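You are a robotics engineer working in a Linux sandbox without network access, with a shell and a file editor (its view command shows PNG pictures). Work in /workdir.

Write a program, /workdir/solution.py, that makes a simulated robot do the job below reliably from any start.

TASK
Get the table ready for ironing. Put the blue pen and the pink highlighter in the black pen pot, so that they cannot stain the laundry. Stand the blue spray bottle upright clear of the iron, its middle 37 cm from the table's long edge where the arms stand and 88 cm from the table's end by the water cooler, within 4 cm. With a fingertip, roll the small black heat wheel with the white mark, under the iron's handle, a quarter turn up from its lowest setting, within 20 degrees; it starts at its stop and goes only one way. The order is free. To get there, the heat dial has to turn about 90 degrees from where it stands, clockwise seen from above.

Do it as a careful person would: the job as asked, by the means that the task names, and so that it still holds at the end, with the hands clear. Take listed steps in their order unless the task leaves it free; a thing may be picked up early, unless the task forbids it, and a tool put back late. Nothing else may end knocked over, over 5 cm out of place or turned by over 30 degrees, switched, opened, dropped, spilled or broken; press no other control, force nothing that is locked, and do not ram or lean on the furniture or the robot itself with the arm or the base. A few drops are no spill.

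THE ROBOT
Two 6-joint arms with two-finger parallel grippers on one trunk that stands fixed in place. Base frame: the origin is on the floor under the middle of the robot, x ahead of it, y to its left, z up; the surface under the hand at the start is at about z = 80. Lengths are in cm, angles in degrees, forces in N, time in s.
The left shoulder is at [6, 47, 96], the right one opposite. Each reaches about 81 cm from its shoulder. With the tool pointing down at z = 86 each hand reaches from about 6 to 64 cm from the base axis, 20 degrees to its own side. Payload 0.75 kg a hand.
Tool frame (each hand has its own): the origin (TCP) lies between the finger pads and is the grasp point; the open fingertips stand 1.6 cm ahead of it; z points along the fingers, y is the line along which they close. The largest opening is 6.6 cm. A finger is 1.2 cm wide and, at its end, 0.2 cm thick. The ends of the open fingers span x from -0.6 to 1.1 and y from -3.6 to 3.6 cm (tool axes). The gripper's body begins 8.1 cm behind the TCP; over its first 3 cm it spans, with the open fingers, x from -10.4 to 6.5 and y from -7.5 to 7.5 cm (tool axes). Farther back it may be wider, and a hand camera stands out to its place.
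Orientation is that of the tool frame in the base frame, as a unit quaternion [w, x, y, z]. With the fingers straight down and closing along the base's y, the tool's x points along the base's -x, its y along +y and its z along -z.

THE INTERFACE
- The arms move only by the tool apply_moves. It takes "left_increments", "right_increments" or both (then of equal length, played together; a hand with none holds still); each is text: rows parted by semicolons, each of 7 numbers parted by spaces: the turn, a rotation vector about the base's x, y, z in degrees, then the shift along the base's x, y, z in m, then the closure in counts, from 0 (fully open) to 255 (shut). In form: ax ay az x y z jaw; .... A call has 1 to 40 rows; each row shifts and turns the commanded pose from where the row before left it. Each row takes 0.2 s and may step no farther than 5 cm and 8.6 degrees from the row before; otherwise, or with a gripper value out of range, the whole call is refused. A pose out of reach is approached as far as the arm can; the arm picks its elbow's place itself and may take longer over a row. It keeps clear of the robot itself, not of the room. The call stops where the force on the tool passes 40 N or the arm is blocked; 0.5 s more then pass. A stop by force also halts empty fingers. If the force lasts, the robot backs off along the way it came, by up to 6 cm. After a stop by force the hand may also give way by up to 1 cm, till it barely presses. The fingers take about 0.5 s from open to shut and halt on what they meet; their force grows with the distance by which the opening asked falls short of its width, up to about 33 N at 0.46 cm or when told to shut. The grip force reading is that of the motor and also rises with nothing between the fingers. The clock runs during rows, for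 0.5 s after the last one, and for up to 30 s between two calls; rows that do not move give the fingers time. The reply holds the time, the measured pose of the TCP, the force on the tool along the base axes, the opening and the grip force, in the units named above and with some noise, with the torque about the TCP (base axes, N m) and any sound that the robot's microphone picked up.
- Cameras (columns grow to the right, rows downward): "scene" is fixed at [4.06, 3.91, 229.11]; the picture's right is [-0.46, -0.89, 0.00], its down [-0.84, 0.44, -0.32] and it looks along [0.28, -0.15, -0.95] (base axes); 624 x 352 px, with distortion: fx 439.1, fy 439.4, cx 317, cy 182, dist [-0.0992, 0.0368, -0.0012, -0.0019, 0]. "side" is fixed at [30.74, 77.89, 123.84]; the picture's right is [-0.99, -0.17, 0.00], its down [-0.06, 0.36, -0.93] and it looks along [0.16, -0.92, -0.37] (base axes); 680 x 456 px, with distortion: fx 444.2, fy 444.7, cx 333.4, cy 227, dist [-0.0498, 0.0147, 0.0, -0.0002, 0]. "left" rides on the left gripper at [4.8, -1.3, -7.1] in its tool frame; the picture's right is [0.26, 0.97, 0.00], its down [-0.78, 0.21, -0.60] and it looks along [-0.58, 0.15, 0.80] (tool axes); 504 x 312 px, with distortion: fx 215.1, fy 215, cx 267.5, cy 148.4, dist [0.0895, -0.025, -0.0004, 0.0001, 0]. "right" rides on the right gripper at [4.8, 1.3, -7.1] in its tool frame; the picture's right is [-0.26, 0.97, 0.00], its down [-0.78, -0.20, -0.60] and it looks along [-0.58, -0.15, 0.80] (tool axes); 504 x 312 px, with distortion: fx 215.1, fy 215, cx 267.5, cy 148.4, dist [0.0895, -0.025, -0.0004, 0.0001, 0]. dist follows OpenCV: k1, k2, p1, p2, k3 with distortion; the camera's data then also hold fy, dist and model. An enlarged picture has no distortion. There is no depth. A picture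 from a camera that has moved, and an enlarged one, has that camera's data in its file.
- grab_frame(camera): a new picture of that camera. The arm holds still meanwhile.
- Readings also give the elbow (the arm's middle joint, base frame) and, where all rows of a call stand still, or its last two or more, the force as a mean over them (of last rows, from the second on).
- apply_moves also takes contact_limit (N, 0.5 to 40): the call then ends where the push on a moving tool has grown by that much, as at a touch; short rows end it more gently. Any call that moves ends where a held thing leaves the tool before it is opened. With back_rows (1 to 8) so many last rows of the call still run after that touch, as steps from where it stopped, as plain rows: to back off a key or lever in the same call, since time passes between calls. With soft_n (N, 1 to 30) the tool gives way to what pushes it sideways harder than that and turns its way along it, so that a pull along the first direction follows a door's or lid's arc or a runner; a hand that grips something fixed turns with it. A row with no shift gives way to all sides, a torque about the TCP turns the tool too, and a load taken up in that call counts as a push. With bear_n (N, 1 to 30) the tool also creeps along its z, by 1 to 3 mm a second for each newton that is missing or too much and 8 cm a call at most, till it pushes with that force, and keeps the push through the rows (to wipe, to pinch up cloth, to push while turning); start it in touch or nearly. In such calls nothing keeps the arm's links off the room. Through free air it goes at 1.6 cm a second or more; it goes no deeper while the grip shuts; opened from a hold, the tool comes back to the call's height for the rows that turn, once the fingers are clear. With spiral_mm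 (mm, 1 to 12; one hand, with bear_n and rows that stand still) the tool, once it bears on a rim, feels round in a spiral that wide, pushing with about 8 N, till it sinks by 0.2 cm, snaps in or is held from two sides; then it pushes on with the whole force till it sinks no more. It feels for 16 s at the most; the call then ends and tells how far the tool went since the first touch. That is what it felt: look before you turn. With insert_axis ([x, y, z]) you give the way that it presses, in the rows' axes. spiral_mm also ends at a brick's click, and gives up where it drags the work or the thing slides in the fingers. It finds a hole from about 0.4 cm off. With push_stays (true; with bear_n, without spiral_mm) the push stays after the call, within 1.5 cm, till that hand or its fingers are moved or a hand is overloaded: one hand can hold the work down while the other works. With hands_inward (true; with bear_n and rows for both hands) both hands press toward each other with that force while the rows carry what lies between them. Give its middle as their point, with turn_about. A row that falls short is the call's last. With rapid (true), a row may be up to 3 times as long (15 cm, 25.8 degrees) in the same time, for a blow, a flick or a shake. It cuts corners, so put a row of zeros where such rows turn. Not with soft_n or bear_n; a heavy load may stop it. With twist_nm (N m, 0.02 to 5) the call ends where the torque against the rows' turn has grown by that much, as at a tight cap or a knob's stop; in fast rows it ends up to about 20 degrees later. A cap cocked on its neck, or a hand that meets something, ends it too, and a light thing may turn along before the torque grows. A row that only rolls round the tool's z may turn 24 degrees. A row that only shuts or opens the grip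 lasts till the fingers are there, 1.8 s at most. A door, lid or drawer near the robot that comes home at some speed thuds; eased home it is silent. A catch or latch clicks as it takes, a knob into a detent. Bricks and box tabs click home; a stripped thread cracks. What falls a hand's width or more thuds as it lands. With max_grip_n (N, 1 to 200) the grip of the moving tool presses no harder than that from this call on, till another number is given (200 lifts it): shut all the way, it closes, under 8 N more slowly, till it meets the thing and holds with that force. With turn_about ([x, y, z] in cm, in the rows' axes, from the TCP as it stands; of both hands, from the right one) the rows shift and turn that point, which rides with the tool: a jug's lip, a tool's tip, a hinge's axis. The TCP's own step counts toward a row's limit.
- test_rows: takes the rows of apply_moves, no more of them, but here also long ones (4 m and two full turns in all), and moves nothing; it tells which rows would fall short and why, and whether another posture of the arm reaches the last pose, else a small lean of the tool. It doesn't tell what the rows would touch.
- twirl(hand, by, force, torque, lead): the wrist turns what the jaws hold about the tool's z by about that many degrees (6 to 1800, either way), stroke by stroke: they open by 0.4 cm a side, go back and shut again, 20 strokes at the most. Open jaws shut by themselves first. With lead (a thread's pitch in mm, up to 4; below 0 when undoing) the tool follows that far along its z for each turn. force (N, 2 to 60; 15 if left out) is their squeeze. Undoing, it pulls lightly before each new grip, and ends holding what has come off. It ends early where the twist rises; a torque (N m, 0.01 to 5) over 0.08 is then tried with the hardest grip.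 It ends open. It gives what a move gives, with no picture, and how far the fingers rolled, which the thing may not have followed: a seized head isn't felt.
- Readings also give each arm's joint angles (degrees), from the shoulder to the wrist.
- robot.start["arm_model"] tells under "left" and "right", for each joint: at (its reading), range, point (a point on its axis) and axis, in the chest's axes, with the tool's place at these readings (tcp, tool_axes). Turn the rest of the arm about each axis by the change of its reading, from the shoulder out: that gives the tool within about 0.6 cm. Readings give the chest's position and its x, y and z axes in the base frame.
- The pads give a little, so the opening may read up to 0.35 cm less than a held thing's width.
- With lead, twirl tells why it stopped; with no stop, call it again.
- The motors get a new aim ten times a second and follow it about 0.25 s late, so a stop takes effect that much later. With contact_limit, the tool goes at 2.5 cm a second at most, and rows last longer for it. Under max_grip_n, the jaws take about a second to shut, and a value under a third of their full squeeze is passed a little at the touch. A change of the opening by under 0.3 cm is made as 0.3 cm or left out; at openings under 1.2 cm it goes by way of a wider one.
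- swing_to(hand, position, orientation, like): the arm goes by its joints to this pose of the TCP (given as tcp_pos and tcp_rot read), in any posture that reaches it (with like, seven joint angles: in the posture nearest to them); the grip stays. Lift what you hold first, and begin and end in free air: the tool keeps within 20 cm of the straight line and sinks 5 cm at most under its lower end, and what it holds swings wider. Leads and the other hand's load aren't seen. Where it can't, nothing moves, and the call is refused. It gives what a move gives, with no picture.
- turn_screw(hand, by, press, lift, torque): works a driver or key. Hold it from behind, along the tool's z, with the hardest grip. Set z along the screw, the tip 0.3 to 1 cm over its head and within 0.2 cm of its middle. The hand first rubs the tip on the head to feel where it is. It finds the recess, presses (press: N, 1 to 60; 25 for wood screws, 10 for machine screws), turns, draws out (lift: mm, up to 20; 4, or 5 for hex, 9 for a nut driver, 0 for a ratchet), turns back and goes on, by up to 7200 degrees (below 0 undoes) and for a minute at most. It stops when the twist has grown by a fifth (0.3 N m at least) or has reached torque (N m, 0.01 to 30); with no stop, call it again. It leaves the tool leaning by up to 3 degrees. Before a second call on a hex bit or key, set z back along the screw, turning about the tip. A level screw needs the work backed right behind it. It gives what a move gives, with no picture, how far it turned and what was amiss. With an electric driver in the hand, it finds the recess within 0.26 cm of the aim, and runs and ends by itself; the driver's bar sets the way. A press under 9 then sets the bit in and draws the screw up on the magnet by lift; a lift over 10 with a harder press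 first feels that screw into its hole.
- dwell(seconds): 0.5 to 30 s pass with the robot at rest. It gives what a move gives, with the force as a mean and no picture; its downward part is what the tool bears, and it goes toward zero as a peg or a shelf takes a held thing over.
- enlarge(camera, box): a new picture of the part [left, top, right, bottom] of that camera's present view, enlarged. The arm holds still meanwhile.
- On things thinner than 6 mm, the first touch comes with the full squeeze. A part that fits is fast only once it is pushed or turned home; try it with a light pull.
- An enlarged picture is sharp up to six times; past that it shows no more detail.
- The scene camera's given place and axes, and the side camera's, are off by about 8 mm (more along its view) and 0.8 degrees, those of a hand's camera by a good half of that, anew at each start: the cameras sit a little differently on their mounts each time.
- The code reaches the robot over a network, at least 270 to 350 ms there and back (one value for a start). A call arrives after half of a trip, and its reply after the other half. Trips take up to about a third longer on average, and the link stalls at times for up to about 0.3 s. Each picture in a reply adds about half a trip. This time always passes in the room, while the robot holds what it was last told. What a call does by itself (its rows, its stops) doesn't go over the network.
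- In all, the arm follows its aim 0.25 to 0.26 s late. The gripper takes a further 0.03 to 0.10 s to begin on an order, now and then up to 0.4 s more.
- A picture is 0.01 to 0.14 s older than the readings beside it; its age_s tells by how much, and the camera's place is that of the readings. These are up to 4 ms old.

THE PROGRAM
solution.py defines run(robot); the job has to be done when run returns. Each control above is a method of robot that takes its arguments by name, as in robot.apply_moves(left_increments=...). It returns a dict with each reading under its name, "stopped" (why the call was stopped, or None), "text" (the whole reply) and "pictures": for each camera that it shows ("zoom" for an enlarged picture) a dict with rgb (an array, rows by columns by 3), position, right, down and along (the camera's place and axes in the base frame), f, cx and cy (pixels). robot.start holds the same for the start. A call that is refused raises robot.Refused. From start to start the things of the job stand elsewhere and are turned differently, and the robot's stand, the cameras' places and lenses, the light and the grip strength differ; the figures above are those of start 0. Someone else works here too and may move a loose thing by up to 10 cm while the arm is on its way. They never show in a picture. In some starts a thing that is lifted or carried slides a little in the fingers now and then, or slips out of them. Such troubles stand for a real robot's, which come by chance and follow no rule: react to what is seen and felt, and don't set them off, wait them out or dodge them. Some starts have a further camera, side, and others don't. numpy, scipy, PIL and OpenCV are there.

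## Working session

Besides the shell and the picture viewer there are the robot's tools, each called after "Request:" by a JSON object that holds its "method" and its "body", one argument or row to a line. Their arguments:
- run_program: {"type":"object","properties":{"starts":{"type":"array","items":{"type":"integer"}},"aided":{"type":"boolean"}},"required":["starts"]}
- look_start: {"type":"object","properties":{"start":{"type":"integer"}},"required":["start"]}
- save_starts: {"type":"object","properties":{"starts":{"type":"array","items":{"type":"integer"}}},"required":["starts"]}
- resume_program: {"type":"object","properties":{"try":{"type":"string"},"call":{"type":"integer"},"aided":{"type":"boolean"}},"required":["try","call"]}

Start 0 reads:
time: 0.0
left_tcp_pos: [26.9, 10.93, 109.11]
left_tcp_rot: [-0.003, 0.001, 1.0, 0.005]
left_wrist_force: [1.4, 0.3, 0.8]
left_ft_torque: [0.03, 0.0, 0.0]
left_gripper_width: 6.59
left_grasp_force: 0.0
left_joint angles: [59.9, 12.7, 0.0, 67.5, 0.0, 100.5, 59.8]
left_elbow: [12.21, 36.3, 124.0]
right_tcp_pos: [34.09, -70.38, 107.9]
right_tcp_rot: [-0.015, 0.001, 1.0, 0.012]
right_wrist_force: [0.4, -0.2, -1.6]
right_ft_torque: [0.01, -0.01, -0.04]
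right_gripper_width: 6.59
right_grasp_force: 0.0
right_joint angles: [-39.7, 2.8, 0.0, 83.0, -0.1, 96.5, -39.7]
right_elbow: [11.69, -51.71, 125.7]
chest position: [-0.0, -0.01, 96.0]
chest axes: [[1.0, -0.0002, 0.0], [0.0002, 1.0, 0.0], [0.0, 0.0, 1.0]]
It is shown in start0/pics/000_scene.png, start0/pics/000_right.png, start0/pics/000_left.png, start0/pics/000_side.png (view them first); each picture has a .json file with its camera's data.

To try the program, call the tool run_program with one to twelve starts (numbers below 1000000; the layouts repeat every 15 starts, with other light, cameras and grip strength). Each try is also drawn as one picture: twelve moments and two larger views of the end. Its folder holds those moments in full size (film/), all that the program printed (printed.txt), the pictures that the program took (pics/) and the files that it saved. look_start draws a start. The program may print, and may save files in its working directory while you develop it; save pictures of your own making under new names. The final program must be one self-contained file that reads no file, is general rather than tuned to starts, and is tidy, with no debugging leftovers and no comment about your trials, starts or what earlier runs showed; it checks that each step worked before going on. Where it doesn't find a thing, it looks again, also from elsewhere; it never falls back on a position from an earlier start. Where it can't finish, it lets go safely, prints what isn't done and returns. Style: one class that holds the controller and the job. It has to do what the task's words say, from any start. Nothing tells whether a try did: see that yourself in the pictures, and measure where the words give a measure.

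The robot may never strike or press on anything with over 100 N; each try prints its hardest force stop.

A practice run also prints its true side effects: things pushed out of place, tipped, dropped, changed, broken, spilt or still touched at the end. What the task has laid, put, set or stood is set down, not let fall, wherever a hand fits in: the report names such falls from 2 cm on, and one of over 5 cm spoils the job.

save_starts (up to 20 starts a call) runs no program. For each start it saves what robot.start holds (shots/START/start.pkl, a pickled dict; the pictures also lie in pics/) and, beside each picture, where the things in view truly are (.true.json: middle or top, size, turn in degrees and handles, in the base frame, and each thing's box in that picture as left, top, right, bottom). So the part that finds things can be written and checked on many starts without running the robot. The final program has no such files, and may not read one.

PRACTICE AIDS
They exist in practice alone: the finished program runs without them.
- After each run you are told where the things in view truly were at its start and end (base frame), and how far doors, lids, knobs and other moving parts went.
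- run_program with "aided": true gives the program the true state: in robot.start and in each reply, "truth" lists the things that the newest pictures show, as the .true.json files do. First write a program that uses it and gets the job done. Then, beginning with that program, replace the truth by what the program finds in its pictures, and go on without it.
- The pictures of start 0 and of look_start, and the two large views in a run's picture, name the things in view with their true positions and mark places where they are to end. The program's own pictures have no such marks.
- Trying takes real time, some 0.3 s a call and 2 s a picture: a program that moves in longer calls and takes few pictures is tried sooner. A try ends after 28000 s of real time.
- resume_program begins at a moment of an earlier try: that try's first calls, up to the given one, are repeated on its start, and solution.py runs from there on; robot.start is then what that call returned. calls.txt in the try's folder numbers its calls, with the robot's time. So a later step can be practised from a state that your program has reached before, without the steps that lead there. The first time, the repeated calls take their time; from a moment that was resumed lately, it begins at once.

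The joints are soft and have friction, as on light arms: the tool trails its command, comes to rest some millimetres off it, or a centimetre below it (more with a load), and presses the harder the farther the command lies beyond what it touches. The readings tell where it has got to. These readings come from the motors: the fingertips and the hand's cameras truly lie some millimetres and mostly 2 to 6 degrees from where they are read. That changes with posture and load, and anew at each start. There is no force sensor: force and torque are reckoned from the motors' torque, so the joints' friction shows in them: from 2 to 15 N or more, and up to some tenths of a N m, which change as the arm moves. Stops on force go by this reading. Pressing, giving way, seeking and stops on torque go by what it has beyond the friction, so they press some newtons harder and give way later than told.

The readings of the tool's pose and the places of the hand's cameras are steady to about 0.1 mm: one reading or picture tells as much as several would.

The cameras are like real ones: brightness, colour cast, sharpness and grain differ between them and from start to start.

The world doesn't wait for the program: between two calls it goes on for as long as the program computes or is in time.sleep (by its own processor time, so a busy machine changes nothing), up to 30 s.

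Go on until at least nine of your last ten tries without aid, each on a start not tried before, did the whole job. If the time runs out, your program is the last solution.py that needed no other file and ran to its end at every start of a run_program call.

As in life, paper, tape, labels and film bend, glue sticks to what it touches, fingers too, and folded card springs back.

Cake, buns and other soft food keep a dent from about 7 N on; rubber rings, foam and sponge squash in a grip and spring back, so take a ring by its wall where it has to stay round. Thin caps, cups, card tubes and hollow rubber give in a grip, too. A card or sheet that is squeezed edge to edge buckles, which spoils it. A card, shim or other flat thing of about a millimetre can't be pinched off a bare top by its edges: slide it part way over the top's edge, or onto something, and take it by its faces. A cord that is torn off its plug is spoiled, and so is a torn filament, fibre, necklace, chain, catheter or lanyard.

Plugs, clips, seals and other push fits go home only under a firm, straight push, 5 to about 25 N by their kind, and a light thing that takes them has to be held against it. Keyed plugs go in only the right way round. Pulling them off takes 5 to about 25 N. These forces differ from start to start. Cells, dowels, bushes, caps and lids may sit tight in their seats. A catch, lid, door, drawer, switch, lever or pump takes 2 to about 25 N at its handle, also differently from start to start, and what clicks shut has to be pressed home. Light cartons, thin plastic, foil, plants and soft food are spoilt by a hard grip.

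```bash
cd /workdir; ls -laR . | head -50; cat start0/pics/*.json; nproc; free -g; python -V; pip list 2>/dev/null
```

```text
.:
total 16
drwxr-xr-x  4 agent agent 4096 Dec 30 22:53 .
drwxr-xr-x 22 root  root  4096 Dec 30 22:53 ..
drwxr-xr-x  2 agent agent 4096 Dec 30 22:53 pics
drwxr-xr-x  3 agent agent 4096 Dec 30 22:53 start0

./pics:
total 8
drwxr-xr-x 2 agent agent 4096 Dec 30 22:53 .
drwxr-xr-x 4 agent agent 4096 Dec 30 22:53 ..

./start0:
total 12
drwxr-xr-x 3 agent agent 4096 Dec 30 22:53 .
drwxr-xr-x 4 agent agent 4096 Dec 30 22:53 ..
drwxr-xr-x 2 agent agent 4096 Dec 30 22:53 pics

./start0/pics:
total 1204
drwxr-xr-x 2 agent agent   4096 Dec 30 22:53 .
drwxr-xr-x 3 agent agent   4096 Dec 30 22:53 ..
-rw-r--r-- 1 agent agent    270 Jan  1  1970 000_left.json
-rw-r--r-- 1 agent agent 169951 Jan  1  1970 000_left.png
-rw-r--r-- 1 agent agent    275 Jan  1  1970 000_right.json
-rw-r--r-- 1 agent agent 218030 Jan  1  1970 000_right.png
-rw-r--r-- 1 agent agent    273 Jan  1  1970 000_scene.json
-rw-r--r-- 1 agent agent 378371 Jan  1  1970 000_scene.png
-rw-r--r-- 1 agent agent    273 Jan  1  1970 000_side.json
-rw-r--r-- 1 agent agent 433902 Jan  1  1970 000_side.png
{"position": [22.07, 9.58, 116.2], "right": [-0.2559, 0.9666, 0.012], "down": [0.7793, 0.1989, 0.5943], "along": [0.572, 0.1615, -0.8042], "f": 215.1, "cx": 267.5, "cy": 148.4, "fy": 215.0, "dist": [0.0895, -0.025, -0.0004, 0.0001, 0], "model": "radial", "age_s": 0.039}{"position": [29.41, -69.35, 115.15], "right": [0.2562, 0.9665, 0.0151], "down": [0.7935, -0.2192, 0.5678], "along": [0.5521, -0.1335, -0.823], "f": 215.1, "cx": 267.5, "cy": 148.4, "fy": 215.0, "dist": [0.0895, -0.025, -0.0004, 0.0001, 0], "model": "radial", "age_s": 0.032}{"position": [4.06, 3.91, 229.11], "right": [-0.4647, -0.8855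, 0.0], "down": [-0.8385, 0.44, -0.3215], "along": [0.2847, -0.1494, -0.9469], "f": 439.1, "cx": 317.0, "cy": 182.0, "fy": 439.4, "dist": [-0.0992, 0.0368, -0.0012, -0.0019, 0], "model": "radial", "age_s": 0.057}{"position": [30.74, 77.89, 123.84], "right": [-0.9859, -0.1674, 0.0], "down": [-0.0616, 0.3629, -0.9298], "along": [0.1556, -0.9167, -0.3681], "f": 444.2, "cx": 333.4, "cy": 227.0, "fy": 444.7, "dist": [-0.0498, 0.0147, 0.0, -0.0002, 0], "model": "radial", "age_s": 0.052}2
               total        used        free      shared  buff/cache   available
Mem:               3           0           3           0           0           3
Swap:              0           0           0
Python 3.13.15
```

View /workdir/start0/pics/000_scene.png

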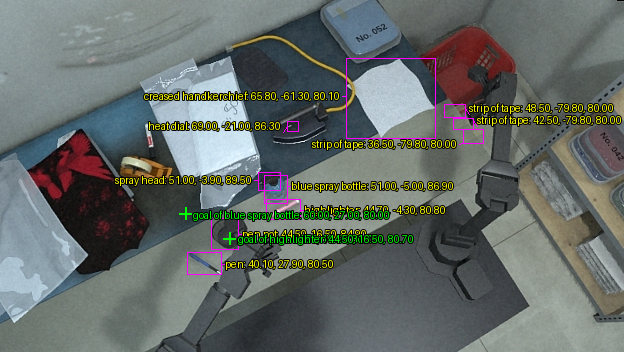

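View /workdir/start0/pics/000_side.png

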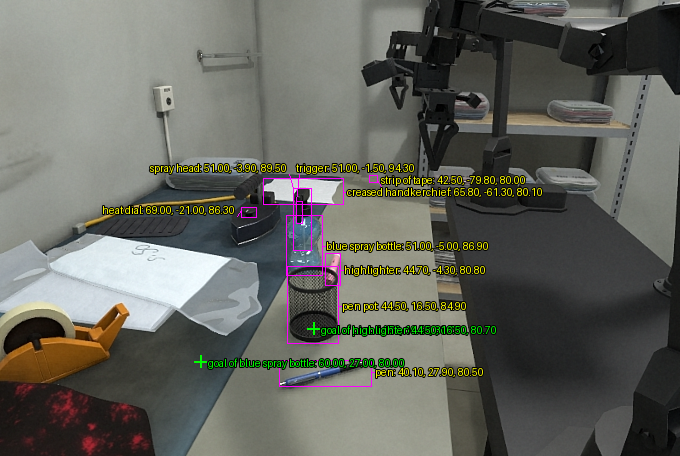

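View /workdir/start0/pics/000_left.png

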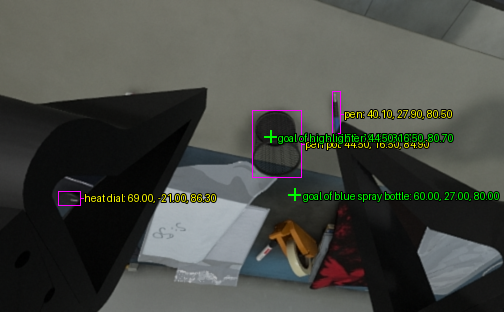

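View /workdir/start0/pics/000_right.png

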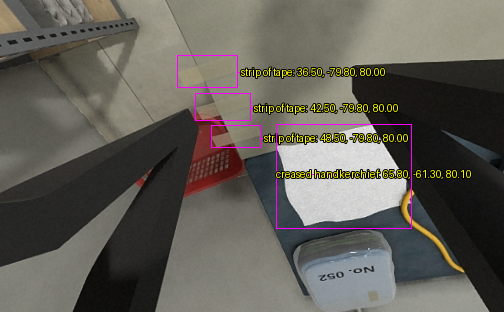

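Request:
{"method": "save_starts", "body": {
  "starts": [0,1,2,3,4,5,6,7,8,9,10,11,12,13,14,15,16,17,18,19]
}}

```text
shots/0: start.pkl, pics/000_scene.true.json, pics/000_right.true.json, pics/000_left.true.json, pics/000_side.true.json
shots/1: start.pkl, pics/000_scene.true.json, pics/000_right.true.json, pics/000_left.true.json, pics/000_side.true.json
shots/2: start.pkl, pics/000_scene.true.json, pics/000_right.true.json, pics/000_left.true.json, pics/000_side.true.json
shots/3: start.pkl, pics/000_scene.true.json, pics/000_right.true.json, pics/000_left.true.json, pics/000_side.true.json
shots/4: start.pkl, pics/000_scene.true.json, pics/000_right.true.json, pics/000_left.true.json, pics/000_side.true.json
shots/5: start.pkl, pics/000_scene.true.json, pics/000_right.true.json, pics/000_left.true.json, pics/000_side.true.json
shots/6: start.pkl, pics/000_scene.true.json, pics/000_right.true.json, pics/000_left.true.json, pics/000_side.true.json
shots/7: start.pkl, pics/000_scene.true.json, pics/000_right.true.json, pics/000_left.true.json, pics/000_side.true.json
shots/8: start.pkl, pics/000_scene.true.json, pics/000_right.true.json, pics/000_left.true.json, pics/000_side.true.json
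shots/9: start.pkl, pics/000_scene.true.json, pics/000_right.true.json, pics/000_left.true.json, pics/000_side.true.json
shots/10: start.pkl, pics/000_scene.true.json, pics/000_right.true.json, pics/000_left.true.json, pics/000_side.true.json
shots/11: start.pkl, pics/000_scene.true.json, pics/000_right.true.json, pics/000_left.true.json, pics/000_side.true.json
shots/12: start.pkl, pics/000_scene.true.json, pics/000_right.true.json, pics/000_left.true.json, pics/000_side.true.json
shots/13: start.pkl, pics/000_scene.true.json, pics/000_right.true.json, pics/000_left.true.json, pics/000_side.true.json
shots/14: start.pkl, pics/000_scene.true.json, pics/000_right.true.json, pics/000_left.true.json, pics/000_side.true.json
shots/15: start.pkl, pics/000_scene.true.json, pics/000_right.true.json, pics/000_left.true.json, pics/000_side.true.json
shots/16: start.pkl, pics/000_scene.true.json, pics/000_right.true.json, pics/000_left.true.json, pics/000_side.true.json
shots/17: start.pkl, pics/000_scene.true.json, pics/000_right.true.json, pics/000_left.true.json, pics/000_side.true.json
shots/18: start.pkl, pics/000_scene.true.json, pics/000_right.true.json, pics/000_left.true.json, pics/000_side.true.json
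shots/19: start.pkl, pics/000_scene.true.json, pics/000_right.true.json, pics/000_left.true.json, pics/000_side.true.json
```

```bash
cd /workdir; ls -R shots | head -40; python -c "
import numpy, scipy, cv2, PIL; print(numpy.__version__, scipy.__version__, cv2.__version__, PIL.__version__)"; python -c "import matplotlib" ; python -c "import sklearn"; python -c "import torch"; which gcc g++ cc
```

```text
shots:
0
1
10
11
12
13
14
15
16
17
18
19
2
3
4
5
6
7
8
9

shots/0:
pics
start.pkl

shots/0/pics:
000_left.json
000_left.png
000_left.true.json
000_right.json
000_right.png
000_right.true.json
000_scene.json
000_scene.png
000_scene.true.json
000_side.json
000_side.png
000_side.true.json

2.3.5 1.16.1 4.12.0 12.3.0Traceback (most recent call last):
  File "<string>", line 1, in <module>
    import matplotlib
ModuleNotFoundError: No module named 'matplotlib'
Traceback (most recent call last):
  File "<string>", line 1, in <module>
    import sklearn
ModuleNotFoundError: No module named 'sklearn'
Traceback (most recent call last):
  File "<string>", line 1, in <module>
    import torch
ModuleNotFoundError: No module named 'torch'
which: no gcc in (/usr/local/sbin:/usr/local/bin:/usr/sbin:/usr/bin:/sbin:/bin)
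which: no g++ in (/usr/local/sbin:/usr/local/bin:/usr/sbin:/usr/bin:/sbin:/bin)
which: no cc in (/usr/local/sbin:/usr/local/bin:/usr/sbin:/usr/bin:/sbin:/bin)
```

```bash
cd /workdir; cat shots/0/pics/000_scene.true.json; echo; cat shots/0/pics/000_side.true.json; echo; python -c "
import pickle
s=pickle.load(open('shots/0/start.pkl','rb'))
for k,v in s.items():
    if k=='pictures':
        for c,p in v.items(): print(c,{a:(b if a!='rgb' else b.shape) for a,b in p.items()})
    else: print(k,repr(v))
"
```

```text
{"time_s": 0.0, "things": [{"name": "heat dial", "centre": [69.0, -21.0, 86.3], "handles": [[69.0, -21.0, 86.5]], "moves": "turns", "axis": [0.0, 0.0, -1.0], "pivot": [69.0, -21.0, 85.2], "now": 0.0, "shut_open": [0.0, 210.0], "box": [287, 121, 298, 131]}, {"name": "pen", "centre": [40.1, 27.9, 80.5], "size": [14.2, 1.2, 1.0], "yaw": -149.0, "tilt": 0, "foot_top_z": [80.0, 81.0], "box": [187, 252, 221, 274]}, {"name": "pen pot", "centre": [44.5, 16.5, 84.9], "size": [8.0, 8.0, 9.8], "yaw": 171.0, "tilt": 0, "foot_top_z": [80.0, 89.8], "box": [211, 218, 238, 249]}, {"name": "highlighter", "centre": [44.7, -4.3, 80.8], "size": [12.2, 1.7, 1.7], "yaw": 91.0, "tilt": 0, "foot_top_z": [80.0, 81.7], "box": [266, 199, 300, 219]}, {"name": "blue spray bottle", "centre": [51.0, -5.0, 86.9], "size": [7.6, 7.6, 13.8], "yaw": -90.0, "tilt": 0, "foot_top_z": [80.0, 93.8], "box": [264, 175, 287, 203]}, {"name": "packing table", "top": [84.0, 17.0, 80.0], "size": [192.0, 59.0], "yaw": -90.0}, {"name": "strip of tape", "centre": [36.5, -79.8, 80.0], "size": [9.0, 2.4, 0.0], "yaw": -90.0, "tilt": 0, "foot_top_z": [79.9, 80.0], "box": [463, 129, 483, 143]}, {"name": "trigger", "centre": [51.0, -1.5, 94.3], "handles": [[51.0, -0.9, 93.5]], "moves": "turns", "axis": [-1.0, 0.0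, 0.0], "pivot": [51.0, -2.1, 96.3], "now": -0.0, "shut_open": [0.0, 20.0]}, {"name": "strip of tape", "centre": [42.5, -79.8, 80.0], "size": [9.0, 2.4, 0.0], "yaw": -90.0, "tilt": 0, "foot_top_z": [79.9, 80.0], "box": [453, 118, 473, 129]}, {"name": "spray head", "centre": [51.0, -3.9, 89.5], "size": [7.2, 3.1, 17.2], "yaw": -90.0, "tilt": 0, "foot_top_z": [80.9, 98.1], "box": [258, 172, 280, 190]}, {"name": "strip of tape", "centre": [48.5, -79.8, 80.0], "size": [9.0, 2.4, 0.0], "yaw": -90.0, "tilt": 0, "foot_top_z": [79.9, 80.0], "box": [444, 104, 465, 117]}, {"name": "creased handkerchief", "centre": [65.8, -61.3, 80.1], "corners": [[78.2, -73.1, 80.1], [77.3, -48.2, 80.1], [51.8, -48.6, 80.1], [52.7, -73.4, 80.2]], "top_z": 80.4, "own_corners": [[51.8, -48.6, 80.1], [52.7, -73.4, 80.2], [78.2, -73.1, 80.1], [77.3, -48.2, 80.1]], "lies_open": 1.0, "box": [346, 58, 435, 138]}]}
{"time_s": 0.0, "things": [{"name": "heat dial", "centre": [69.0, -21.0, 86.3], "handles": [[69.0, -21.0, 86.5]], "moves": "turns", "axis": [0.0, 0.0, -1.0], "pivot": [69.0, -21.0, 85.2], "now": 0.0, "shut_open": [0.0, 210.0], "box": [241, 207, 256, 217]}, {"name": "pen", "centre": [40.1, 27.9, 80.5], "size": [14.2, 1.2, 1.0], "yaw": -149.0, "tilt": 0, "foot_top_z": [80.0, 81.0], "box": [279, 360, 371, 386]}, {"name": "pen pot", "centre": [44.5, 16.5, 84.9], "size": [8.0, 8.0, 9.8], "yaw": 171.0, "tilt": 0, "foot_top_z": [80.0, 89.8], "box": [287, 266, 338, 343]}, {"name": "highlighter", "centre": [44.7, -4.3, 80.8], "size": [12.2, 1.7, 1.7], "yaw": 91.0, "tilt": 0, "foot_top_z": [80.0, 81.7], "box": [325, 253, 340, 285]}, {"name": "blue spray bottle", "centre": [51.0, -5.0, 86.9], "size": [7.6, 7.6, 13.8], "yaw": -90.0, "tilt": 0, "foot_top_z": [80.0, 93.8], "box": [286, 215, 322, 275]}, {"name":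 "packing table", "top": [84.0, 17.0, 80.0], "size": [192.0, 59.0], "yaw": -90.0}, {"name": "strip of tape", "centre": [36.5, -79.8, 80.0], "size": [9.0, 2.4, 0.0], "yaw": -90.0, "tilt": 0, "foot_top_z": [79.9, 80.0]}, {"name": "trigger", "centre": [51.0, -1.5, 94.3], "handles": [[51.0, -0.9, 93.5]], "moves": "turns", "axis": [-1.0, 0.0, 0.0], "pivot": [51.0, -2.1, 96.3], "now": -0.0, "shut_open": [0.0, 20.0], "box": [296, 201, 302, 223]}, {"name": "strip of tape", "centre": [42.5, -79.8, 80.0], "size": [9.0, 2.4, 0.0], "yaw": -90.0, "tilt": 0, "foot_top_z": [79.9, 80.0], "box": [369, 175, 377, 182]}, {"name": "spray head", "centre": [51.0, -3.9, 89.5], "size": [7.2, 3.1, 17.2], "yaw": -90.0, "tilt": 0, "foot_top_z": [80.9, 98.1], "box": [293, 188, 311, 250]}, {"name": "strip of tape", "centre": [48.5, -79.8, 80.0], "size": [9.0, 2.4, 0.0], "yaw": -90.0, "tilt": 0, "foot_top_z": [79.9, 80.0]}, {"name": "creased handkerchief", "centre": [65.8, -61.3, 80.1], "corners": [[78.2, -73.1, 80.1], [77.3, -48.2, 80.1], [51.8, -48.6, 80.1], [52.7, -73.4, 80.2]], "top_z": 80.4, "own_corners": [[51.8, -48.6, 80.1], [52.7, -73.4, 80.2], [78.2, -73.1, 80.1], [77.3, -48.2, 80.1]], "lies_open": 1.0, "box": [263, 178, 343, 204]}]}
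stopped None
text 'time: 0.0\nleft_tcp_pos: [26.9, 10.93, 109.11]\nleft_tcp_rot: [-0.003, 0.001, 1.0, 0.005]\nleft_wrist_force: [1.4, 0.3, 0.8]\nleft_ft_torque: [0.03, 0.0, 0.0]\nleft_gripper_width: 6.59\nleft_grasp_force: 0.0\nleft_joint angles: [59.9, 12.7, 0.0, 67.5, 0.0, 100.5, 59.8]\nleft_elbow: [12.21, 36.3, 124.0]\nright_tcp_pos: [34.09, -70.38, 107.9]\nright_tcp_rot: [-0.015, 0.001, 1.0, 0.012]\nright_wrist_force: [0.4, -0.2, -1.6]\nright_ft_torque: [0.01, -0.01, -0.04]\nright_gripper_width: 6.59\nright_grasp_force: 0.0\nright_joint angles: [-39.7, 2.8, 0.0, 83.0, -0.1, 96.5, -39.7]\nright_elbow: [11.69, -51.71, 125.7]\nchest position: [-0.0, -0.01, 96.0]\nchest axes: [[1.0, -0.0002, 0.0], [0.0002, 1.0, 0.0], [0.0, 0.0, 1.0]]'
time 0.0
left_tcp_pos [26.9, 10.93, 109.11]
left_tcp_rot [-0.003, 0.001, 1.0, 0.005]
left_wrist_force [1.4, 0.3, 0.8]
left_ft_torque [0.03, 0.0, 0.0]
left_gripper_width 6.59
left_grasp_force 0.0
left_joint angles [59.9, 12.7, 0.0, 67.5, 0.0, 100.5, 59.8]
left_elbow [12.21, 36.3, 124.0]
right_tcp_pos [34.09, -70.38, 107.9]
right_tcp_rot [-0.015, 0.001, 1.0, 0.012]
right_wrist_force [0.4, -0.2, -1.6]
right_ft_torque [0.01, -0.01, -0.04]
right_gripper_width 6.59
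right_grasp_force 0.0
right_joint angles [-39.7, 2.8, 0.0, 83.0, -0.1, 96.5, -39.7]
right_elbow [11.69, -51.71, 125.7]
chest position [-0.0, -0.01, 96.0]
chest axes [[1.0, -0.0002, 0.0], [0.0002, 1.0, 0.0], [0.0, 0.0, 1.0]]
scene {'position': array([  4.06,   3.91, 229.11]), 'right': array([-0.4647, -0.8855,  0.    ]), 'down': array([-0.8385,  0.44  , -0.3215]), 'along': array([ 0.2847, -0.1494, -0.9469]), 'f': 439.1, 'cx': 317.0, 'cy': 182.0, 'fy': 439.4, 'dist': array([-0.0992,  0.0368, -0.0012, -0.0019,  0.    ]), 'model': 'radial', 'age_s': 0.057, 'rgb': (352, 624, 3)}
right {'position': array([ 29.41, -69.35, 115.15]), 'right': array([0.2562, 0.9665, 0.0151]), 'down': array([ 0.7935, -0.2192,  0.5678]), 'along': array([ 0.5521, -0.1335, -0.823 ]), 'f': 215.1, 'cx': 267.5, 'cy': 148.4, 'fy': 215.0, 'dist': array([ 0.0895, -0.025 , -0.0004,  0.0001,  0.    ]), 'model': 'radial', 'age_s': 0.032, 'rgb': (312, 504, 3)}
left {'position': array([ 22.07,   9.58, 116.2 ]), 'right': array([-0.2559,  0.9666,  0.012 ]), 'down': array([0.7793, 0.1989, 0.5943]), 'along': array([ 0.572 ,  0.1615, -0.8042]), 'f': 215.1, 'cx': 267.5, 'cy': 148.4, 'fy': 215.0, 'dist': array([ 0.0895, -0.025 , -0.0004,  0.0001,  0.    ]), 'model': 'radial', 'age_s': 0.039, 'rgb': (312, 504, 3)}
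side {'position': array([ 30.74,  77.89, 123.84]), 'right': array([-0.9859, -0.1674,  0.    ]), 'down': array([-0.0616,  0.3629, -0.9298]), 'along': array([ 0.1556, -0.9167, -0.3681]), 'f': 444.2, 'cx': 333.4, 'cy': 227.0, 'fy': 444.7, 'dist': array([-0.0498,  0.0147,  0.    , -0.0002,  0.    ]), 'model': 'radial', 'age_s': 0.052, 'rgb': (456, 680, 3)}
arm_model {'left': {'at': [59.93, 12.66, 0.0, 67.54, 0.02, 100.55, 59.81], 'range': [[-175.0, 175.0], [-104.0, 70.0], [0.0, 0.0], [2.0, 178.0], [-175.0, 175.0], [-105.0, 126.0], [-175.0, 175.0]], 'point': [[6.0, 47.0, -4.81], [6.0, 47.0, 0.0], [6.0, 47.0, 0.0], [12.2, 36.28, 27.97], [22.08, 19.23, 31.37], [27.02, 10.7, 33.07], [26.95, 10.81, 22.6]], 'axis': [[0.0, 0.0, -1.0], [0.8654, 0.501, 0.0], [0.0, 0.0, 0.0], [0.8654, 0.501, 0.0], [-0.4937, 0.8528, -0.1702], [0.8655, 0.501, -0.0003], [0.0068, -0.0112, 0.9999]], 'slides': [False, False, False, False, False, False, False], 'tcp': [26.89, 10.92, 13.1], 'tool_axes': [[-1.0, 0.0013, 0.006], [0.0014, 0.9999, 0.0112], [-0.006, 0.0112, -0.9999]]}, 'right': {'at': [-39.73, 2.79, 0.0, 83.01, -0.07, 96.46, -39.71], 'range': [[-175.0, 175.0], [-104.0, 70.0], [0.0, 0.0], [2.0, 178.0], [-175.0, 175.0], [-105.0, 126.0], [-175.0, 175.0]], 'point': [[6.0, -47.0, -4.8], [6.0, -47.0, 0.0], [6.0, -47.0, 0.0], [11.7, -51.74, 29.67], [27.04, -64.48, 31.14], [34.71, -70.86, 31.87], [34.38, -70.61, 21.4]], 'axis': [[0.0, 0.0, 1.0], [0.6392, 0.769, 0.0], [0.0, 0.0, 0.0], [0.6392, 0.769, 0.0], [0.767, -0.6375, 0.0732], [0.6393, 0.769, -0.0013], [-0.0312, 0.0242, -0.9992]], 'slides': [False, False, False, False, False, False, False], 'tcp': [34.09, -70.38, 11.91], 'tool_axes': [[-0.9995, 0.001, 0.0304], [0.0017, 0.9997, 0.0242], [-0.0304, 0.0242, -0.9992]]}}
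```

```bash
cd /workdir; cat > summ.py <<'E'
import json,pickle,glob,sys
import numpy as np
for s in sorted(int(x.split('/')[1]) for x in glob.glob('shots/*')):
    T={}
    for f in glob.glob(f'shots/{s}/pics/*.true.json'):
        for t in json.load(open(f))['things']: T.setdefault(t['name'],t)
    st=pickle.load(open(f'shots/{s}/start.pkl','rb'))
    print(s, list(st['pictures']), st['pictures']['scene']['position'], st['pictures']['scene']['rgb'].shape, 'side',st['pictures'].get('side',{}).get('position'), st['left_tcp_pos'], st['right_tcp_pos'], st['chest position'])
    for n in ['packing table','heat dial','pen','highlighter','pen pot','blue spray bottle','spray head']:
        t=T.get(n)
        if t: print('    ',n, t.get('centre',t.get('top')), t.get('size'), t.get('yaw'), t.get('tilt'), t.get('now',''))
    print('     others',[n for n in T if n not in ['packing table','heat dial','pen','highlighter','pen pot','blue spray bottle','spray head']])
E
python summ.py
```

```text
0 ['scene', 'right', 'left', 'side'] [  4.06   3.91 229.11] (352, 624, 3) side [ 30.74  77.89 123.84] [26.9, 10.93, 109.11] [34.09, -70.38, 107.9] [-0.0, -0.01, 96.0]
     packing table [84.0, 17.0, 80.0] [192.0, 59.0] -90.0 None 
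     heat dial [69.0, -21.0, 86.3] None None None 0.0
     pen [40.1, 27.9, 80.5] [14.2, 1.2, 1.0] -149.0 0 
     highlighter [44.7, -4.3, 80.8] [12.2, 1.7, 1.7] 91.0 0 
     pen pot [44.5, 16.5, 84.9] [8.0, 8.0, 9.8] 171.0 0 
     blue spray bottle [51.0, -5.0, 86.9] [7.6, 7.6, 13.8] -90.0 0 
     spray head [51.0, -3.9, 89.5] [7.2, 3.1, 17.2] -90.0 0 
     others ['strip of tape', 'trigger', 'creased handkerchief']
1 ['scene', 'right', 'left', 'side'] [ 34.67 -52.21 196.37] (352, 624, 3) side [ 78.55  60.49 121.37] [28.73, 3.75, 109.03] [27.65, -76.4, 107.97] [-0.0, 0.0, 95.98]
     packing table [84.0, 7.0, 80.0] [192.0, 59.0] -90.0 None 
     heat dial [69.0, -31.0, 86.3] None None None 0.0
     pen [38.6, 15.6, 80.5] [14.2, 1.2, 1.0] -73.0 0 
     highlighter [33.5, -22.8, 80.8] [12.2, 1.7, 1.7] 52.0 0 
     pen pot [46.0, -3.5, 84.9] [8.0, 8.0, 9.8] 37.0 0 
     blue spray bottle [51.0, -15.0, 86.9] [7.6, 7.6, 13.8] -90.0 0 
     spray head [51.0, -13.9, 89.5] [7.2, 3.1, 17.2] -90.0 0 
     others ['trigger', 'strip of tape']
2 ['scene', 'right', 'left', 'side'] [ 32.36 -24.34 206.49] (352, 624, 3) side [ 77.43  72.3  144.11] [26.33, 12.2, 109.21] [32.76, -71.8, 107.76] [0.01, -0.0, 95.99]
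     packing table [84.0, 17.0, 80.0] [192.0, 59.0] -90.0 None 
     heat dial [69.0, -21.0, 86.3] None None None 0.0
     pen [48.3, 34.1, 80.5] [14.2, 1.2, 1.0] 100.0 0 
     highlighter [31.9, -21.3, 80.8] [12.2, 1.7, 1.7] -103.0 0 
     pen pot [42.4, 8.4, 84.9] [8.0, 8.0, 9.8] 173.0 0 
     blue spray bottle [51.0, -5.0, 86.9] [7.6, 7.6, 13.8] -90.0 0 
     spray head [51.0, -3.9, 89.5] [7.2, 3.1, 17.2] -90.0 0 
     others ['strip of tape', 'trigger', 'creased handkerchief']
3 ['scene', 'right', 'left', 'side'] [ 28.48 -37.82 201.56] (352, 624, 3) side [ 20.92  78.86 126.96] [31.36, 16.54, 109.17] [32.36, -72.26, 108.06] [-0.01, 0.01, 95.99]
     packing table [84.0, 17.0, 80.0] [192.0, 59.0] -90.0 None 
     heat dial [69.0, -21.0, 86.3] None None None 0.0
     pen [48.5, 29.4, 80.5] [14.2, 1.2, 1.0] 98.0 0 
     highlighter [42.8, -30.4, 80.8] [12.2, 1.7, 1.7] 5.0 0 
     pen pot [45.2, 15.0, 84.9] [8.0, 8.0, 9.8] -173.0 0 
     blue spray bottle [51.0, -5.0, 86.9] [7.6, 7.6, 13.8] -90.0 0 
     spray head [51.0, -3.9, 89.5] [7.2, 3.1, 17.2] -90.0 0 
     others ['strip of tape', 'trigger']
4 ['scene', 'right', 'left', 'side'] [ 36.28 -56.56 196.03] (352, 624, 3) side [ 88.99  57.51 139.94] [27.19, 10.08, 109.19] [32.4, -72.19, 107.86] [0.0, 0.02, 96.02]
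     packing table [84.0, 17.0, 80.0] [192.0, 59.0] -90.0 None 
     heat dial [69.0, -21.0, 86.3] None None None 0.0
     pen [33.5, 23.2, 80.5] [14.2, 1.2, 1.0] 124.0 0 
     highlighter [36.4, -15.0, 80.8] [12.2, 1.7, 1.7] 23.0 0 
     pen pot [43.5, 7.8, 84.9] [8.0, 8.0, 9.8] 118.0 0 
     blue spray bottle [51.0, -5.0, 86.9] [7.6, 7.6, 13.8] -90.0 0 
     spray head [51.0, -3.9, 89.5] [7.2, 3.1, 17.2] -90.0 0 
     others ['strip of tape', 'trigger']
5 ['scene', 'right', 'left', 'side'] [ 34.08 -25.42 197.71] (352, 624, 3) side [ -50.37 -109.07  133.53] [27.23, 10.12, 109.11] [29.86, -74.7, 107.94] [0.0, 0.0, 96.01]
     packing table [89.0, 12.0, 80.0] [192.0, 59.0] -90.0 None 
     heat dial [74.0, -26.0, 86.3] None None None 0.0
     pen [37.7, 16.8, 80.5] [14.2, 1.2, 1.0] 22.0 0 
     highlighter [40.7, -25.3, 80.8] [12.2, 1.7, 1.7] 51.0 0 
     pen pot [48.1, 4.1, 84.9] [8.0, 8.0, 9.8] -78.0 0 
     blue spray bottle [56.0, -10.0, 86.9] [7.6, 7.6, 13.8] -90.0 0 
     spray head [56.0, -8.9, 89.5] [7.2, 3.1, 17.2] -90.0 0 
     others ['strip of tape', 'trigger']
6 ['scene', 'right', 'left', 'side'] [ 32.42   6.59 195.26] (352, 624, 3) side [  0.87  96.56 143.47] [26.25, 12.29, 109.18] [33.36, -71.16, 107.89] [0.0, 0.01, 96.01]
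     packing table [89.0, 17.0, 80.0] [192.0, 59.0] -90.0 None 
     heat dial [74.0, -21.0, 86.3] None None None 0.0
     pen [42.1, 24.8, 80.5] [14.2, 1.2, 1.0] -168.0 0 
     highlighter [41.6, -9.4, 80.8] [12.2, 1.7, 1.7] 13.0 0 
     pen pot [42.8, 14.1, 84.9] [8.0, 8.0, 9.8] 65.0 0 
     blue spray bottle [56.0, -5.0, 86.9] [7.6, 7.6, 13.8] -90.0 0 
     spray head [56.0, -3.9, 89.5] [7.2, 3.1, 17.2] -90.0 0 
     others ['strip of tape', 'trigger']
7 ['scene', 'right', 'left', 'side'] [ 39.67 -40.19 198.47] (352, 624, 3) side [100.24  43.51 138.3 ] [28.67, 4.71, 109.02] [27.11, -76.81, 108.32] [-0.03, -0.0, 95.99]
     packing table [84.0, 7.0, 80.0] [192.0, 59.0] -90.0 None 
     heat dial [69.0, -31.0, 86.3] None None None 0.0
     pen [37.8, 14.4, 80.5] [14.2, 1.2, 1.0] -5.0 0 
     highlighter [53.3, -31.8, 80.8] [12.2, 1.7, 1.7] 97.0 0 
     pen pot [44.2, -3.4, 84.9] [8.0, 8.0, 9.8] -83.0 0 
     blue spray bottle [51.0, -15.0, 86.9] [7.6, 7.6, 13.8] -90.0 0 
     spray head [51.0, -13.9, 89.5] [7.2, 3.1, 17.2] -90.0 0 
     others ['trigger', 'strip of tape']
8 ['scene', 'right', 'left', 'side'] [ 34.98  22.92 196.55] (352, 624, 3) side [ 94.08  62.46 141.57] [26.73, 11.32, 109.14] [32.27, -72.26, 108.03] [0.01, -0.01, 96.0]
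     packing table [84.0, 17.0, 80.0] [192.0, 59.0] -90.0 None 
     heat dial [69.0, -21.0, 86.3] None None None 0.0
     pen [49.9, 32.4, 80.5] [14.2, 1.2, 1.0] -43.0 0 
     highlighter [42.5, -32.4, 80.8] [12.2, 1.7, 1.7] -176.0 0 
     pen pot [40.9, 12.8, 84.9] [8.0, 8.0, 9.8] -137.0 0 
     blue spray bottle [51.0, -5.0, 86.9] [7.6, 7.6, 13.8] -90.0 0 
     spray head [51.0, -3.9, 89.5] [7.2, 3.1, 17.2] -90.0 0 
     others ['strip of tape', 'trigger']
9 ['scene', 'right', 'left', 'side'] [ 40.23 -47.46 197.73] (352, 624, 3) side [103.44 -85.76 142.26] [27.03, 10.61, 109.12] [25.29, -65.68, 111.16] [-0.0, -0.0, 96.0]
     packing table [89.0, 17.0, 80.0] [192.0, 59.0] -90.0 None 
     heat dial [74.0, -21.0, 86.3] None None None 0.0
     pen [47.2, 36.9, 80.5] [14.2, 1.2, 1.0] 42.0 0 
     highlighter [41.7, -26.9, 80.8] [12.2, 1.7, 1.7] -30.0 0 
     pen pot [46.6, 2.4, 84.9] [8.0, 8.0, 9.8] 5.0 0 
     blue spray bottle [56.0, -5.0, 86.9] [7.6, 7.6, 13.8] -90.0 0 
     spray head [56.0, -3.9, 89.5] [7.2, 3.1, 17.2] -90.0 0 
     others ['trigger', 'strip of tape']
10 ['scene', 'right', 'left', 'side'] [ 19.03 -35.41 197.73] (352, 624, 3) side [ 24.85  71.76 138.34] [26.86, 11.06, 109.16] [33.08, -71.46, 107.83] [0.01, -0.01, 96.0]
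     packing table [84.0, 22.0, 80.0] [192.0, 59.0] -90.0 None 
     heat dial [69.0, -16.0, 86.3] None None None 0.0
     pen [41.4, 21.9, 80.5] [14.2, 1.2, 1.0] -171.0 0 
     highlighter [41.1, -22.3, 80.8] [12.2, 1.7, 1.7] 35.0 0 
     pen pot [40.6, 5.6, 84.9] [8.0, 8.0, 9.8] 172.0 0 
     blue spray bottle [51.0, 0.0, 86.9] [7.6, 7.6, 13.8] -90.0 0 
     spray head [51.0, 1.1, 89.5] [7.2, 3.1, 17.2] -90.0 0 
     others ['strip of tape', 'trigger']
11 ['scene', 'right', 'left', 'side'] [ 32.45  10.76 189.55] (352, 624, 3) side [100.55  83.34 144.35] [27.56, 9.13, 109.1] [24.11, -66.85, 113.36] [-0.0, 0.01, 95.99]
     packing table [84.0, 12.0, 80.0] [192.0, 59.0] -90.0 None 
     heat dial [69.0, -26.0, 86.3] None None None 0.0
     pen [44.6, 19.0, 80.5] [14.2, 1.2, 1.0] -6.0 0 
     highlighter [34.0, -20.4, 80.8] [12.2, 1.7, 1.7] 111.0 0 
     pen pot [48.6, 9.2, 84.9] [8.0, 8.0, 9.8] 148.0 0 
     blue spray bottle [51.0, -10.0, 86.9] [7.6, 7.6, 13.8] -90.0 0 
     spray head [51.0, -8.9, 89.5] [7.2, 3.1, 17.2] -90.0 0 
     others ['trigger', 'strip of tape']
12 ['scene', 'right', 'left', 'side'] [ 31.98  -6.59 207.32] (352, 624, 3) side [  1.36  84.54 125.57] [30.14, 18.69, 109.2] [35.29, -68.76, 107.74] [0.0, 0.0, 96.01]
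     packing table [84.0, 22.0, 80.0] [192.0, 59.0] -90.0 None 
     heat dial [69.0, -16.0, 86.3] None None None 0.0
     pen [43.8, 39.8, 80.5] [14.2, 1.2, 1.0] -98.0 0 
     highlighter [35.6, -17.6, 80.8] [12.2, 1.7, 1.7] 159.0 0 
     pen pot [43.7, 17.8, 84.9] [8.0, 8.0, 9.8] -73.0 0 
     blue spray bottle [51.0, 0.0, 86.9] [7.6, 7.6, 13.8] -90.0 0 
     spray head [51.0, 1.1, 89.5] [7.2, 3.1, 17.2] -90.0 0 
     others ['strip of tape', 'trigger', 'creased handkerchief']
13 ['scene', 'right', 'left', 'side'] [ 38.99 -16.3  203.09] (352, 624, 3) side [ 18.28  75.4  127.77] [26.14, 12.65, 112.58] [33.01, -71.55, 107.84] [-0.01, 0.01, 95.99]
     packing table [89.0, 17.0, 80.0] [192.0, 59.0] -90.0 None 
     heat dial [74.0, -21.0, 86.3] None None None 0.0
     pen [49.8, 29.6, 80.5] [14.2, 1.2, 1.0] 44.0 0 
     highlighter [46.6, -14.7, 80.8] [12.2, 1.7, 1.7] -153.0 0 
     pen pot [45.0, 10.2, 84.9] [8.0, 8.0, 9.8] -14.0 0 
     blue spray bottle [56.0, -5.0, 86.9] [7.6, 7.6, 13.8] -90.0 0 
     spray head [56.0, -3.9, 89.5] [7.2, 3.1, 17.2] -90.0 0 
     others ['strip of tape', 'trigger']
14 ['scene', 'right', 'left', 'side'] [ 30.95 -11.79 203.3 ] (352, 624, 3) side [  5.39  71.44 134.09] [27.18, 10.27, 111.84] [32.36, -72.28, 108.01] [0.01, -0.0, 96.01]
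     packing table [84.0, 17.0, 80.0] [192.0, 59.0] -90.0 None 
     heat dial [69.0, -21.0, 86.3] None None None 0.0
     pen [49.6, 26.9, 80.5] [14.2, 1.2, 1.0] 89.0 0 
     highlighter [34.7, -25.6, 80.8] [12.2, 1.7, 1.7] -42.0 0 
     pen pot [46.2, 12.7, 84.9] [8.0, 8.0, 9.8] 161.0 0 
     blue spray bottle [51.0, -5.0, 86.9] [7.6, 7.6, 13.8] -90.0 0 
     spray head [51.0, -3.9, 89.5] [7.2, 3.1, 17.2] -90.0 0 
     others ['strip of tape', 'trigger']
15 ['scene', 'right', 'left', 'side'] [ 36.07 -24.55 201.8 ] (352, 624, 3) side [-27.66  48.67 119.11] [27.15, 10.35, 111.98] [34.08, -70.38, 107.94] [-0.0, 0.02, 95.99]
     packing table [84.0, 17.0, 80.0] [192.0, 59.0] -90.0 None 
     heat dial [69.0, -21.0, 86.3] None None None 0.0
     pen [40.1, 27.9, 80.5] [14.2, 1.2, 1.0] -149.0 0 
     highlighter [44.7, -4.3, 80.8] [12.2, 1.7, 1.7] 91.0 0 
     pen pot [44.5, 16.5, 84.9] [8.0, 8.0, 9.8] 171.0 0 
     blue spray bottle [51.0, -5.0, 86.9] [7.6, 7.6, 13.8] -90.0 0 
     spray head [51.0, -3.9, 89.5] [7.2, 3.1, 17.2] -90.0 0 
     others ['strip of tape', 'trigger', 'creased handkerchief']
16 ['scene', 'right', 'left', 'side'] [ 21.09 -47.56 191.2 ] (352, 624, 3) side [  1.69  98.15 127.19] [28.33, 6.26, 109.09] [21.9, -68.61, 111.24] [-0.01, -0.0, 96.0]
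     packing table [84.0, 7.0, 80.0] [192.0, 59.0] -90.0 None 
     heat dial [69.0, -31.0, 86.3] None None None 0.0
     pen [38.6, 15.6, 80.5] [14.2, 1.2, 1.0] -73.0 0 
     highlighter [33.5, -22.8, 80.8] [12.2, 1.7, 1.7] 52.0 0 
     pen pot [46.0, -3.5, 84.9] [8.0, 8.0, 9.8] 37.0 0 
     blue spray bottle [51.0, -15.0, 86.9] [7.6, 7.6, 13.8] -90.0 0 
     spray head [51.0, -13.9, 89.5] [7.2, 3.1, 17.2] -90.0 0 
     others ['trigger', 'strip of tape']
17 ['scene', 'right', 'left', 'side'] [ 20.11   5.16 203.44] (352, 624, 3) side [  1.5   80.69 123.41] [26.53, 11.73, 111.55] [32.8, -71.79, 107.83] [0.0, -0.0, 95.98]
     packing table [84.0, 17.0, 80.0] [192.0, 59.0] -90.0 None 
     heat dial [69.0, -21.0, 86.3] None None None 0.0
     pen [48.3, 34.1, 80.5] [14.2, 1.2, 1.0] 100.0 0 
     highlighter [31.9, -21.3, 80.8] [12.2, 1.7, 1.7] -103.0 0 
     pen pot [42.4, 8.4, 84.9] [8.0, 8.0, 9.8] 173.0 0 
     blue spray bottle [51.0, -5.0, 86.9] [7.6, 7.6, 13.8] -90.0 0 
     spray head [51.0, -3.9, 89.5] [7.2, 3.1, 17.2] -90.0 0 
     others ['strip of tape', 'trigger', 'creased handkerchief']
18 ['scene', 'right', 'left', 'side'] [ 28.01  19.72 196.14] (352, 624, 3) side [ 17.78  79.7  119.53] [27.49, 9.26, 109.14] [32.36, -72.26, 108.02] [0.01, 0.01, 95.99]
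     packing table [84.0, 17.0, 80.0] [192.0, 59.0] -90.0 None 
     heat dial [69.0, -21.0, 86.3] None None None 0.0
     pen [48.5, 29.4, 80.5] [14.2, 1.2, 1.0] 98.0 0 
     highlighter [42.8, -30.4, 80.8] [12.2, 1.7, 1.7] 5.0 0 
     pen pot [45.2, 15.0, 84.9] [8.0, 8.0, 9.8] -173.0 0 
     blue spray bottle [51.0, -5.0, 86.9] [7.6, 7.6, 13.8] -90.0 0 
     spray head [51.0, -3.9, 89.5] [7.2, 3.1, 17.2] -90.0 0 
     others ['trigger', 'strip of tape']
19 ['scene', 'right', 'left', 'side'] [ 42.65 -43.18 200.03] (352, 624, 3) side [ 91.78  59.11 132.02] [27.26, 9.89, 109.14] [32.4, -72.19, 107.88] [-0.02, 0.02, 95.99]
     packing table [84.0, 17.0, 80.0] [192.0, 59.0] -90.0 None 
     heat dial [69.0, -21.0, 86.3] None None None 0.0
     pen [33.5, 23.2, 80.5] [14.2, 1.2, 1.0] 124.0 0 
     highlighter [36.4, -15.0, 80.8] [12.2, 1.7, 1.7] 23.0 0 
     pen pot [43.5, 7.8, 84.9] [8.0, 8.0, 9.8] 118.0 0 
     blue spray bottle [51.0, -5.0, 86.9] [7.6, 7.6, 13.8] -90.0 0 
     spray head [51.0, -3.9, 89.5] [7.2, 3.1, 17.2] -90.0 0 
     others ['strip of tape', 'trigger']
```

```bash
cd /workdir; mkdir -p v; python -c "
import cv2,numpy as np
for k in range(0,20,4):
    ims=[cv2.imread(f'shots/{s}/pics/000_scene.png') for s in range(k,k+4)]
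    ims=[cv2.resize(i,None,fx=1.5,fy=1.5,interpolation=cv2.INTER_CUBIC) for i in ims]
    cv2.imwrite(f'v/sc{k}.png',np.vstack([np.hstack(ims[:2]),np.hstack(ims[2:])]))
"
```

```text
(no output)
```

View /workdir/v/sc0.png

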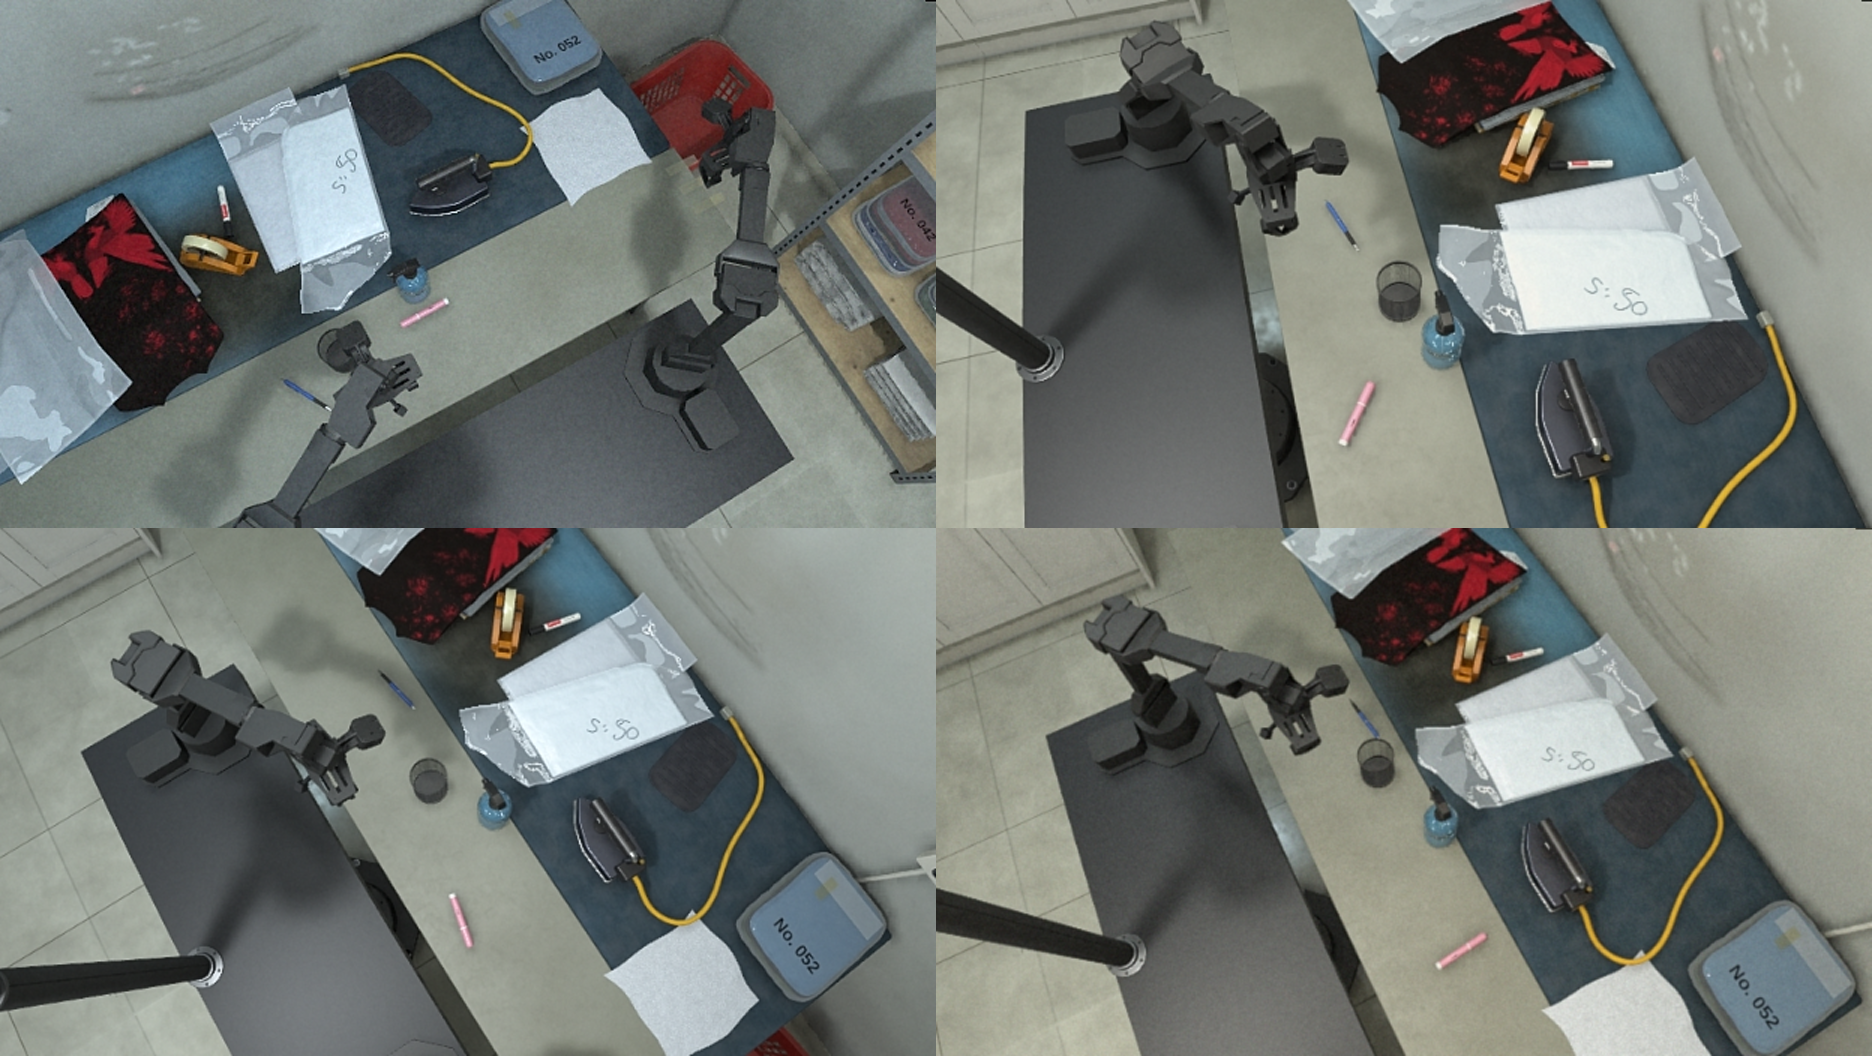

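```bash
cd /workdir; python -c "
import cv2,numpy as np
ims=[cv2.imread(f'shots/{s}/pics/000_scene.png') for s in range(4,16)]
cv2.imwrite(f'v/a.png',np.vstack([np.hstack(ims[i:i+3]) for i in range(0,12,3)]))
ims=[cv2.imread(f'shots/{s}/pics/000_side.png') for s in [0,1,2,5,7,9,11,15,16]]
cv2.imwrite(f'v/b.png',np.vstack([np.hstack(ims[i:i+3]) for i in range(0,9,3)]))
"
```

```text
(no output)
```

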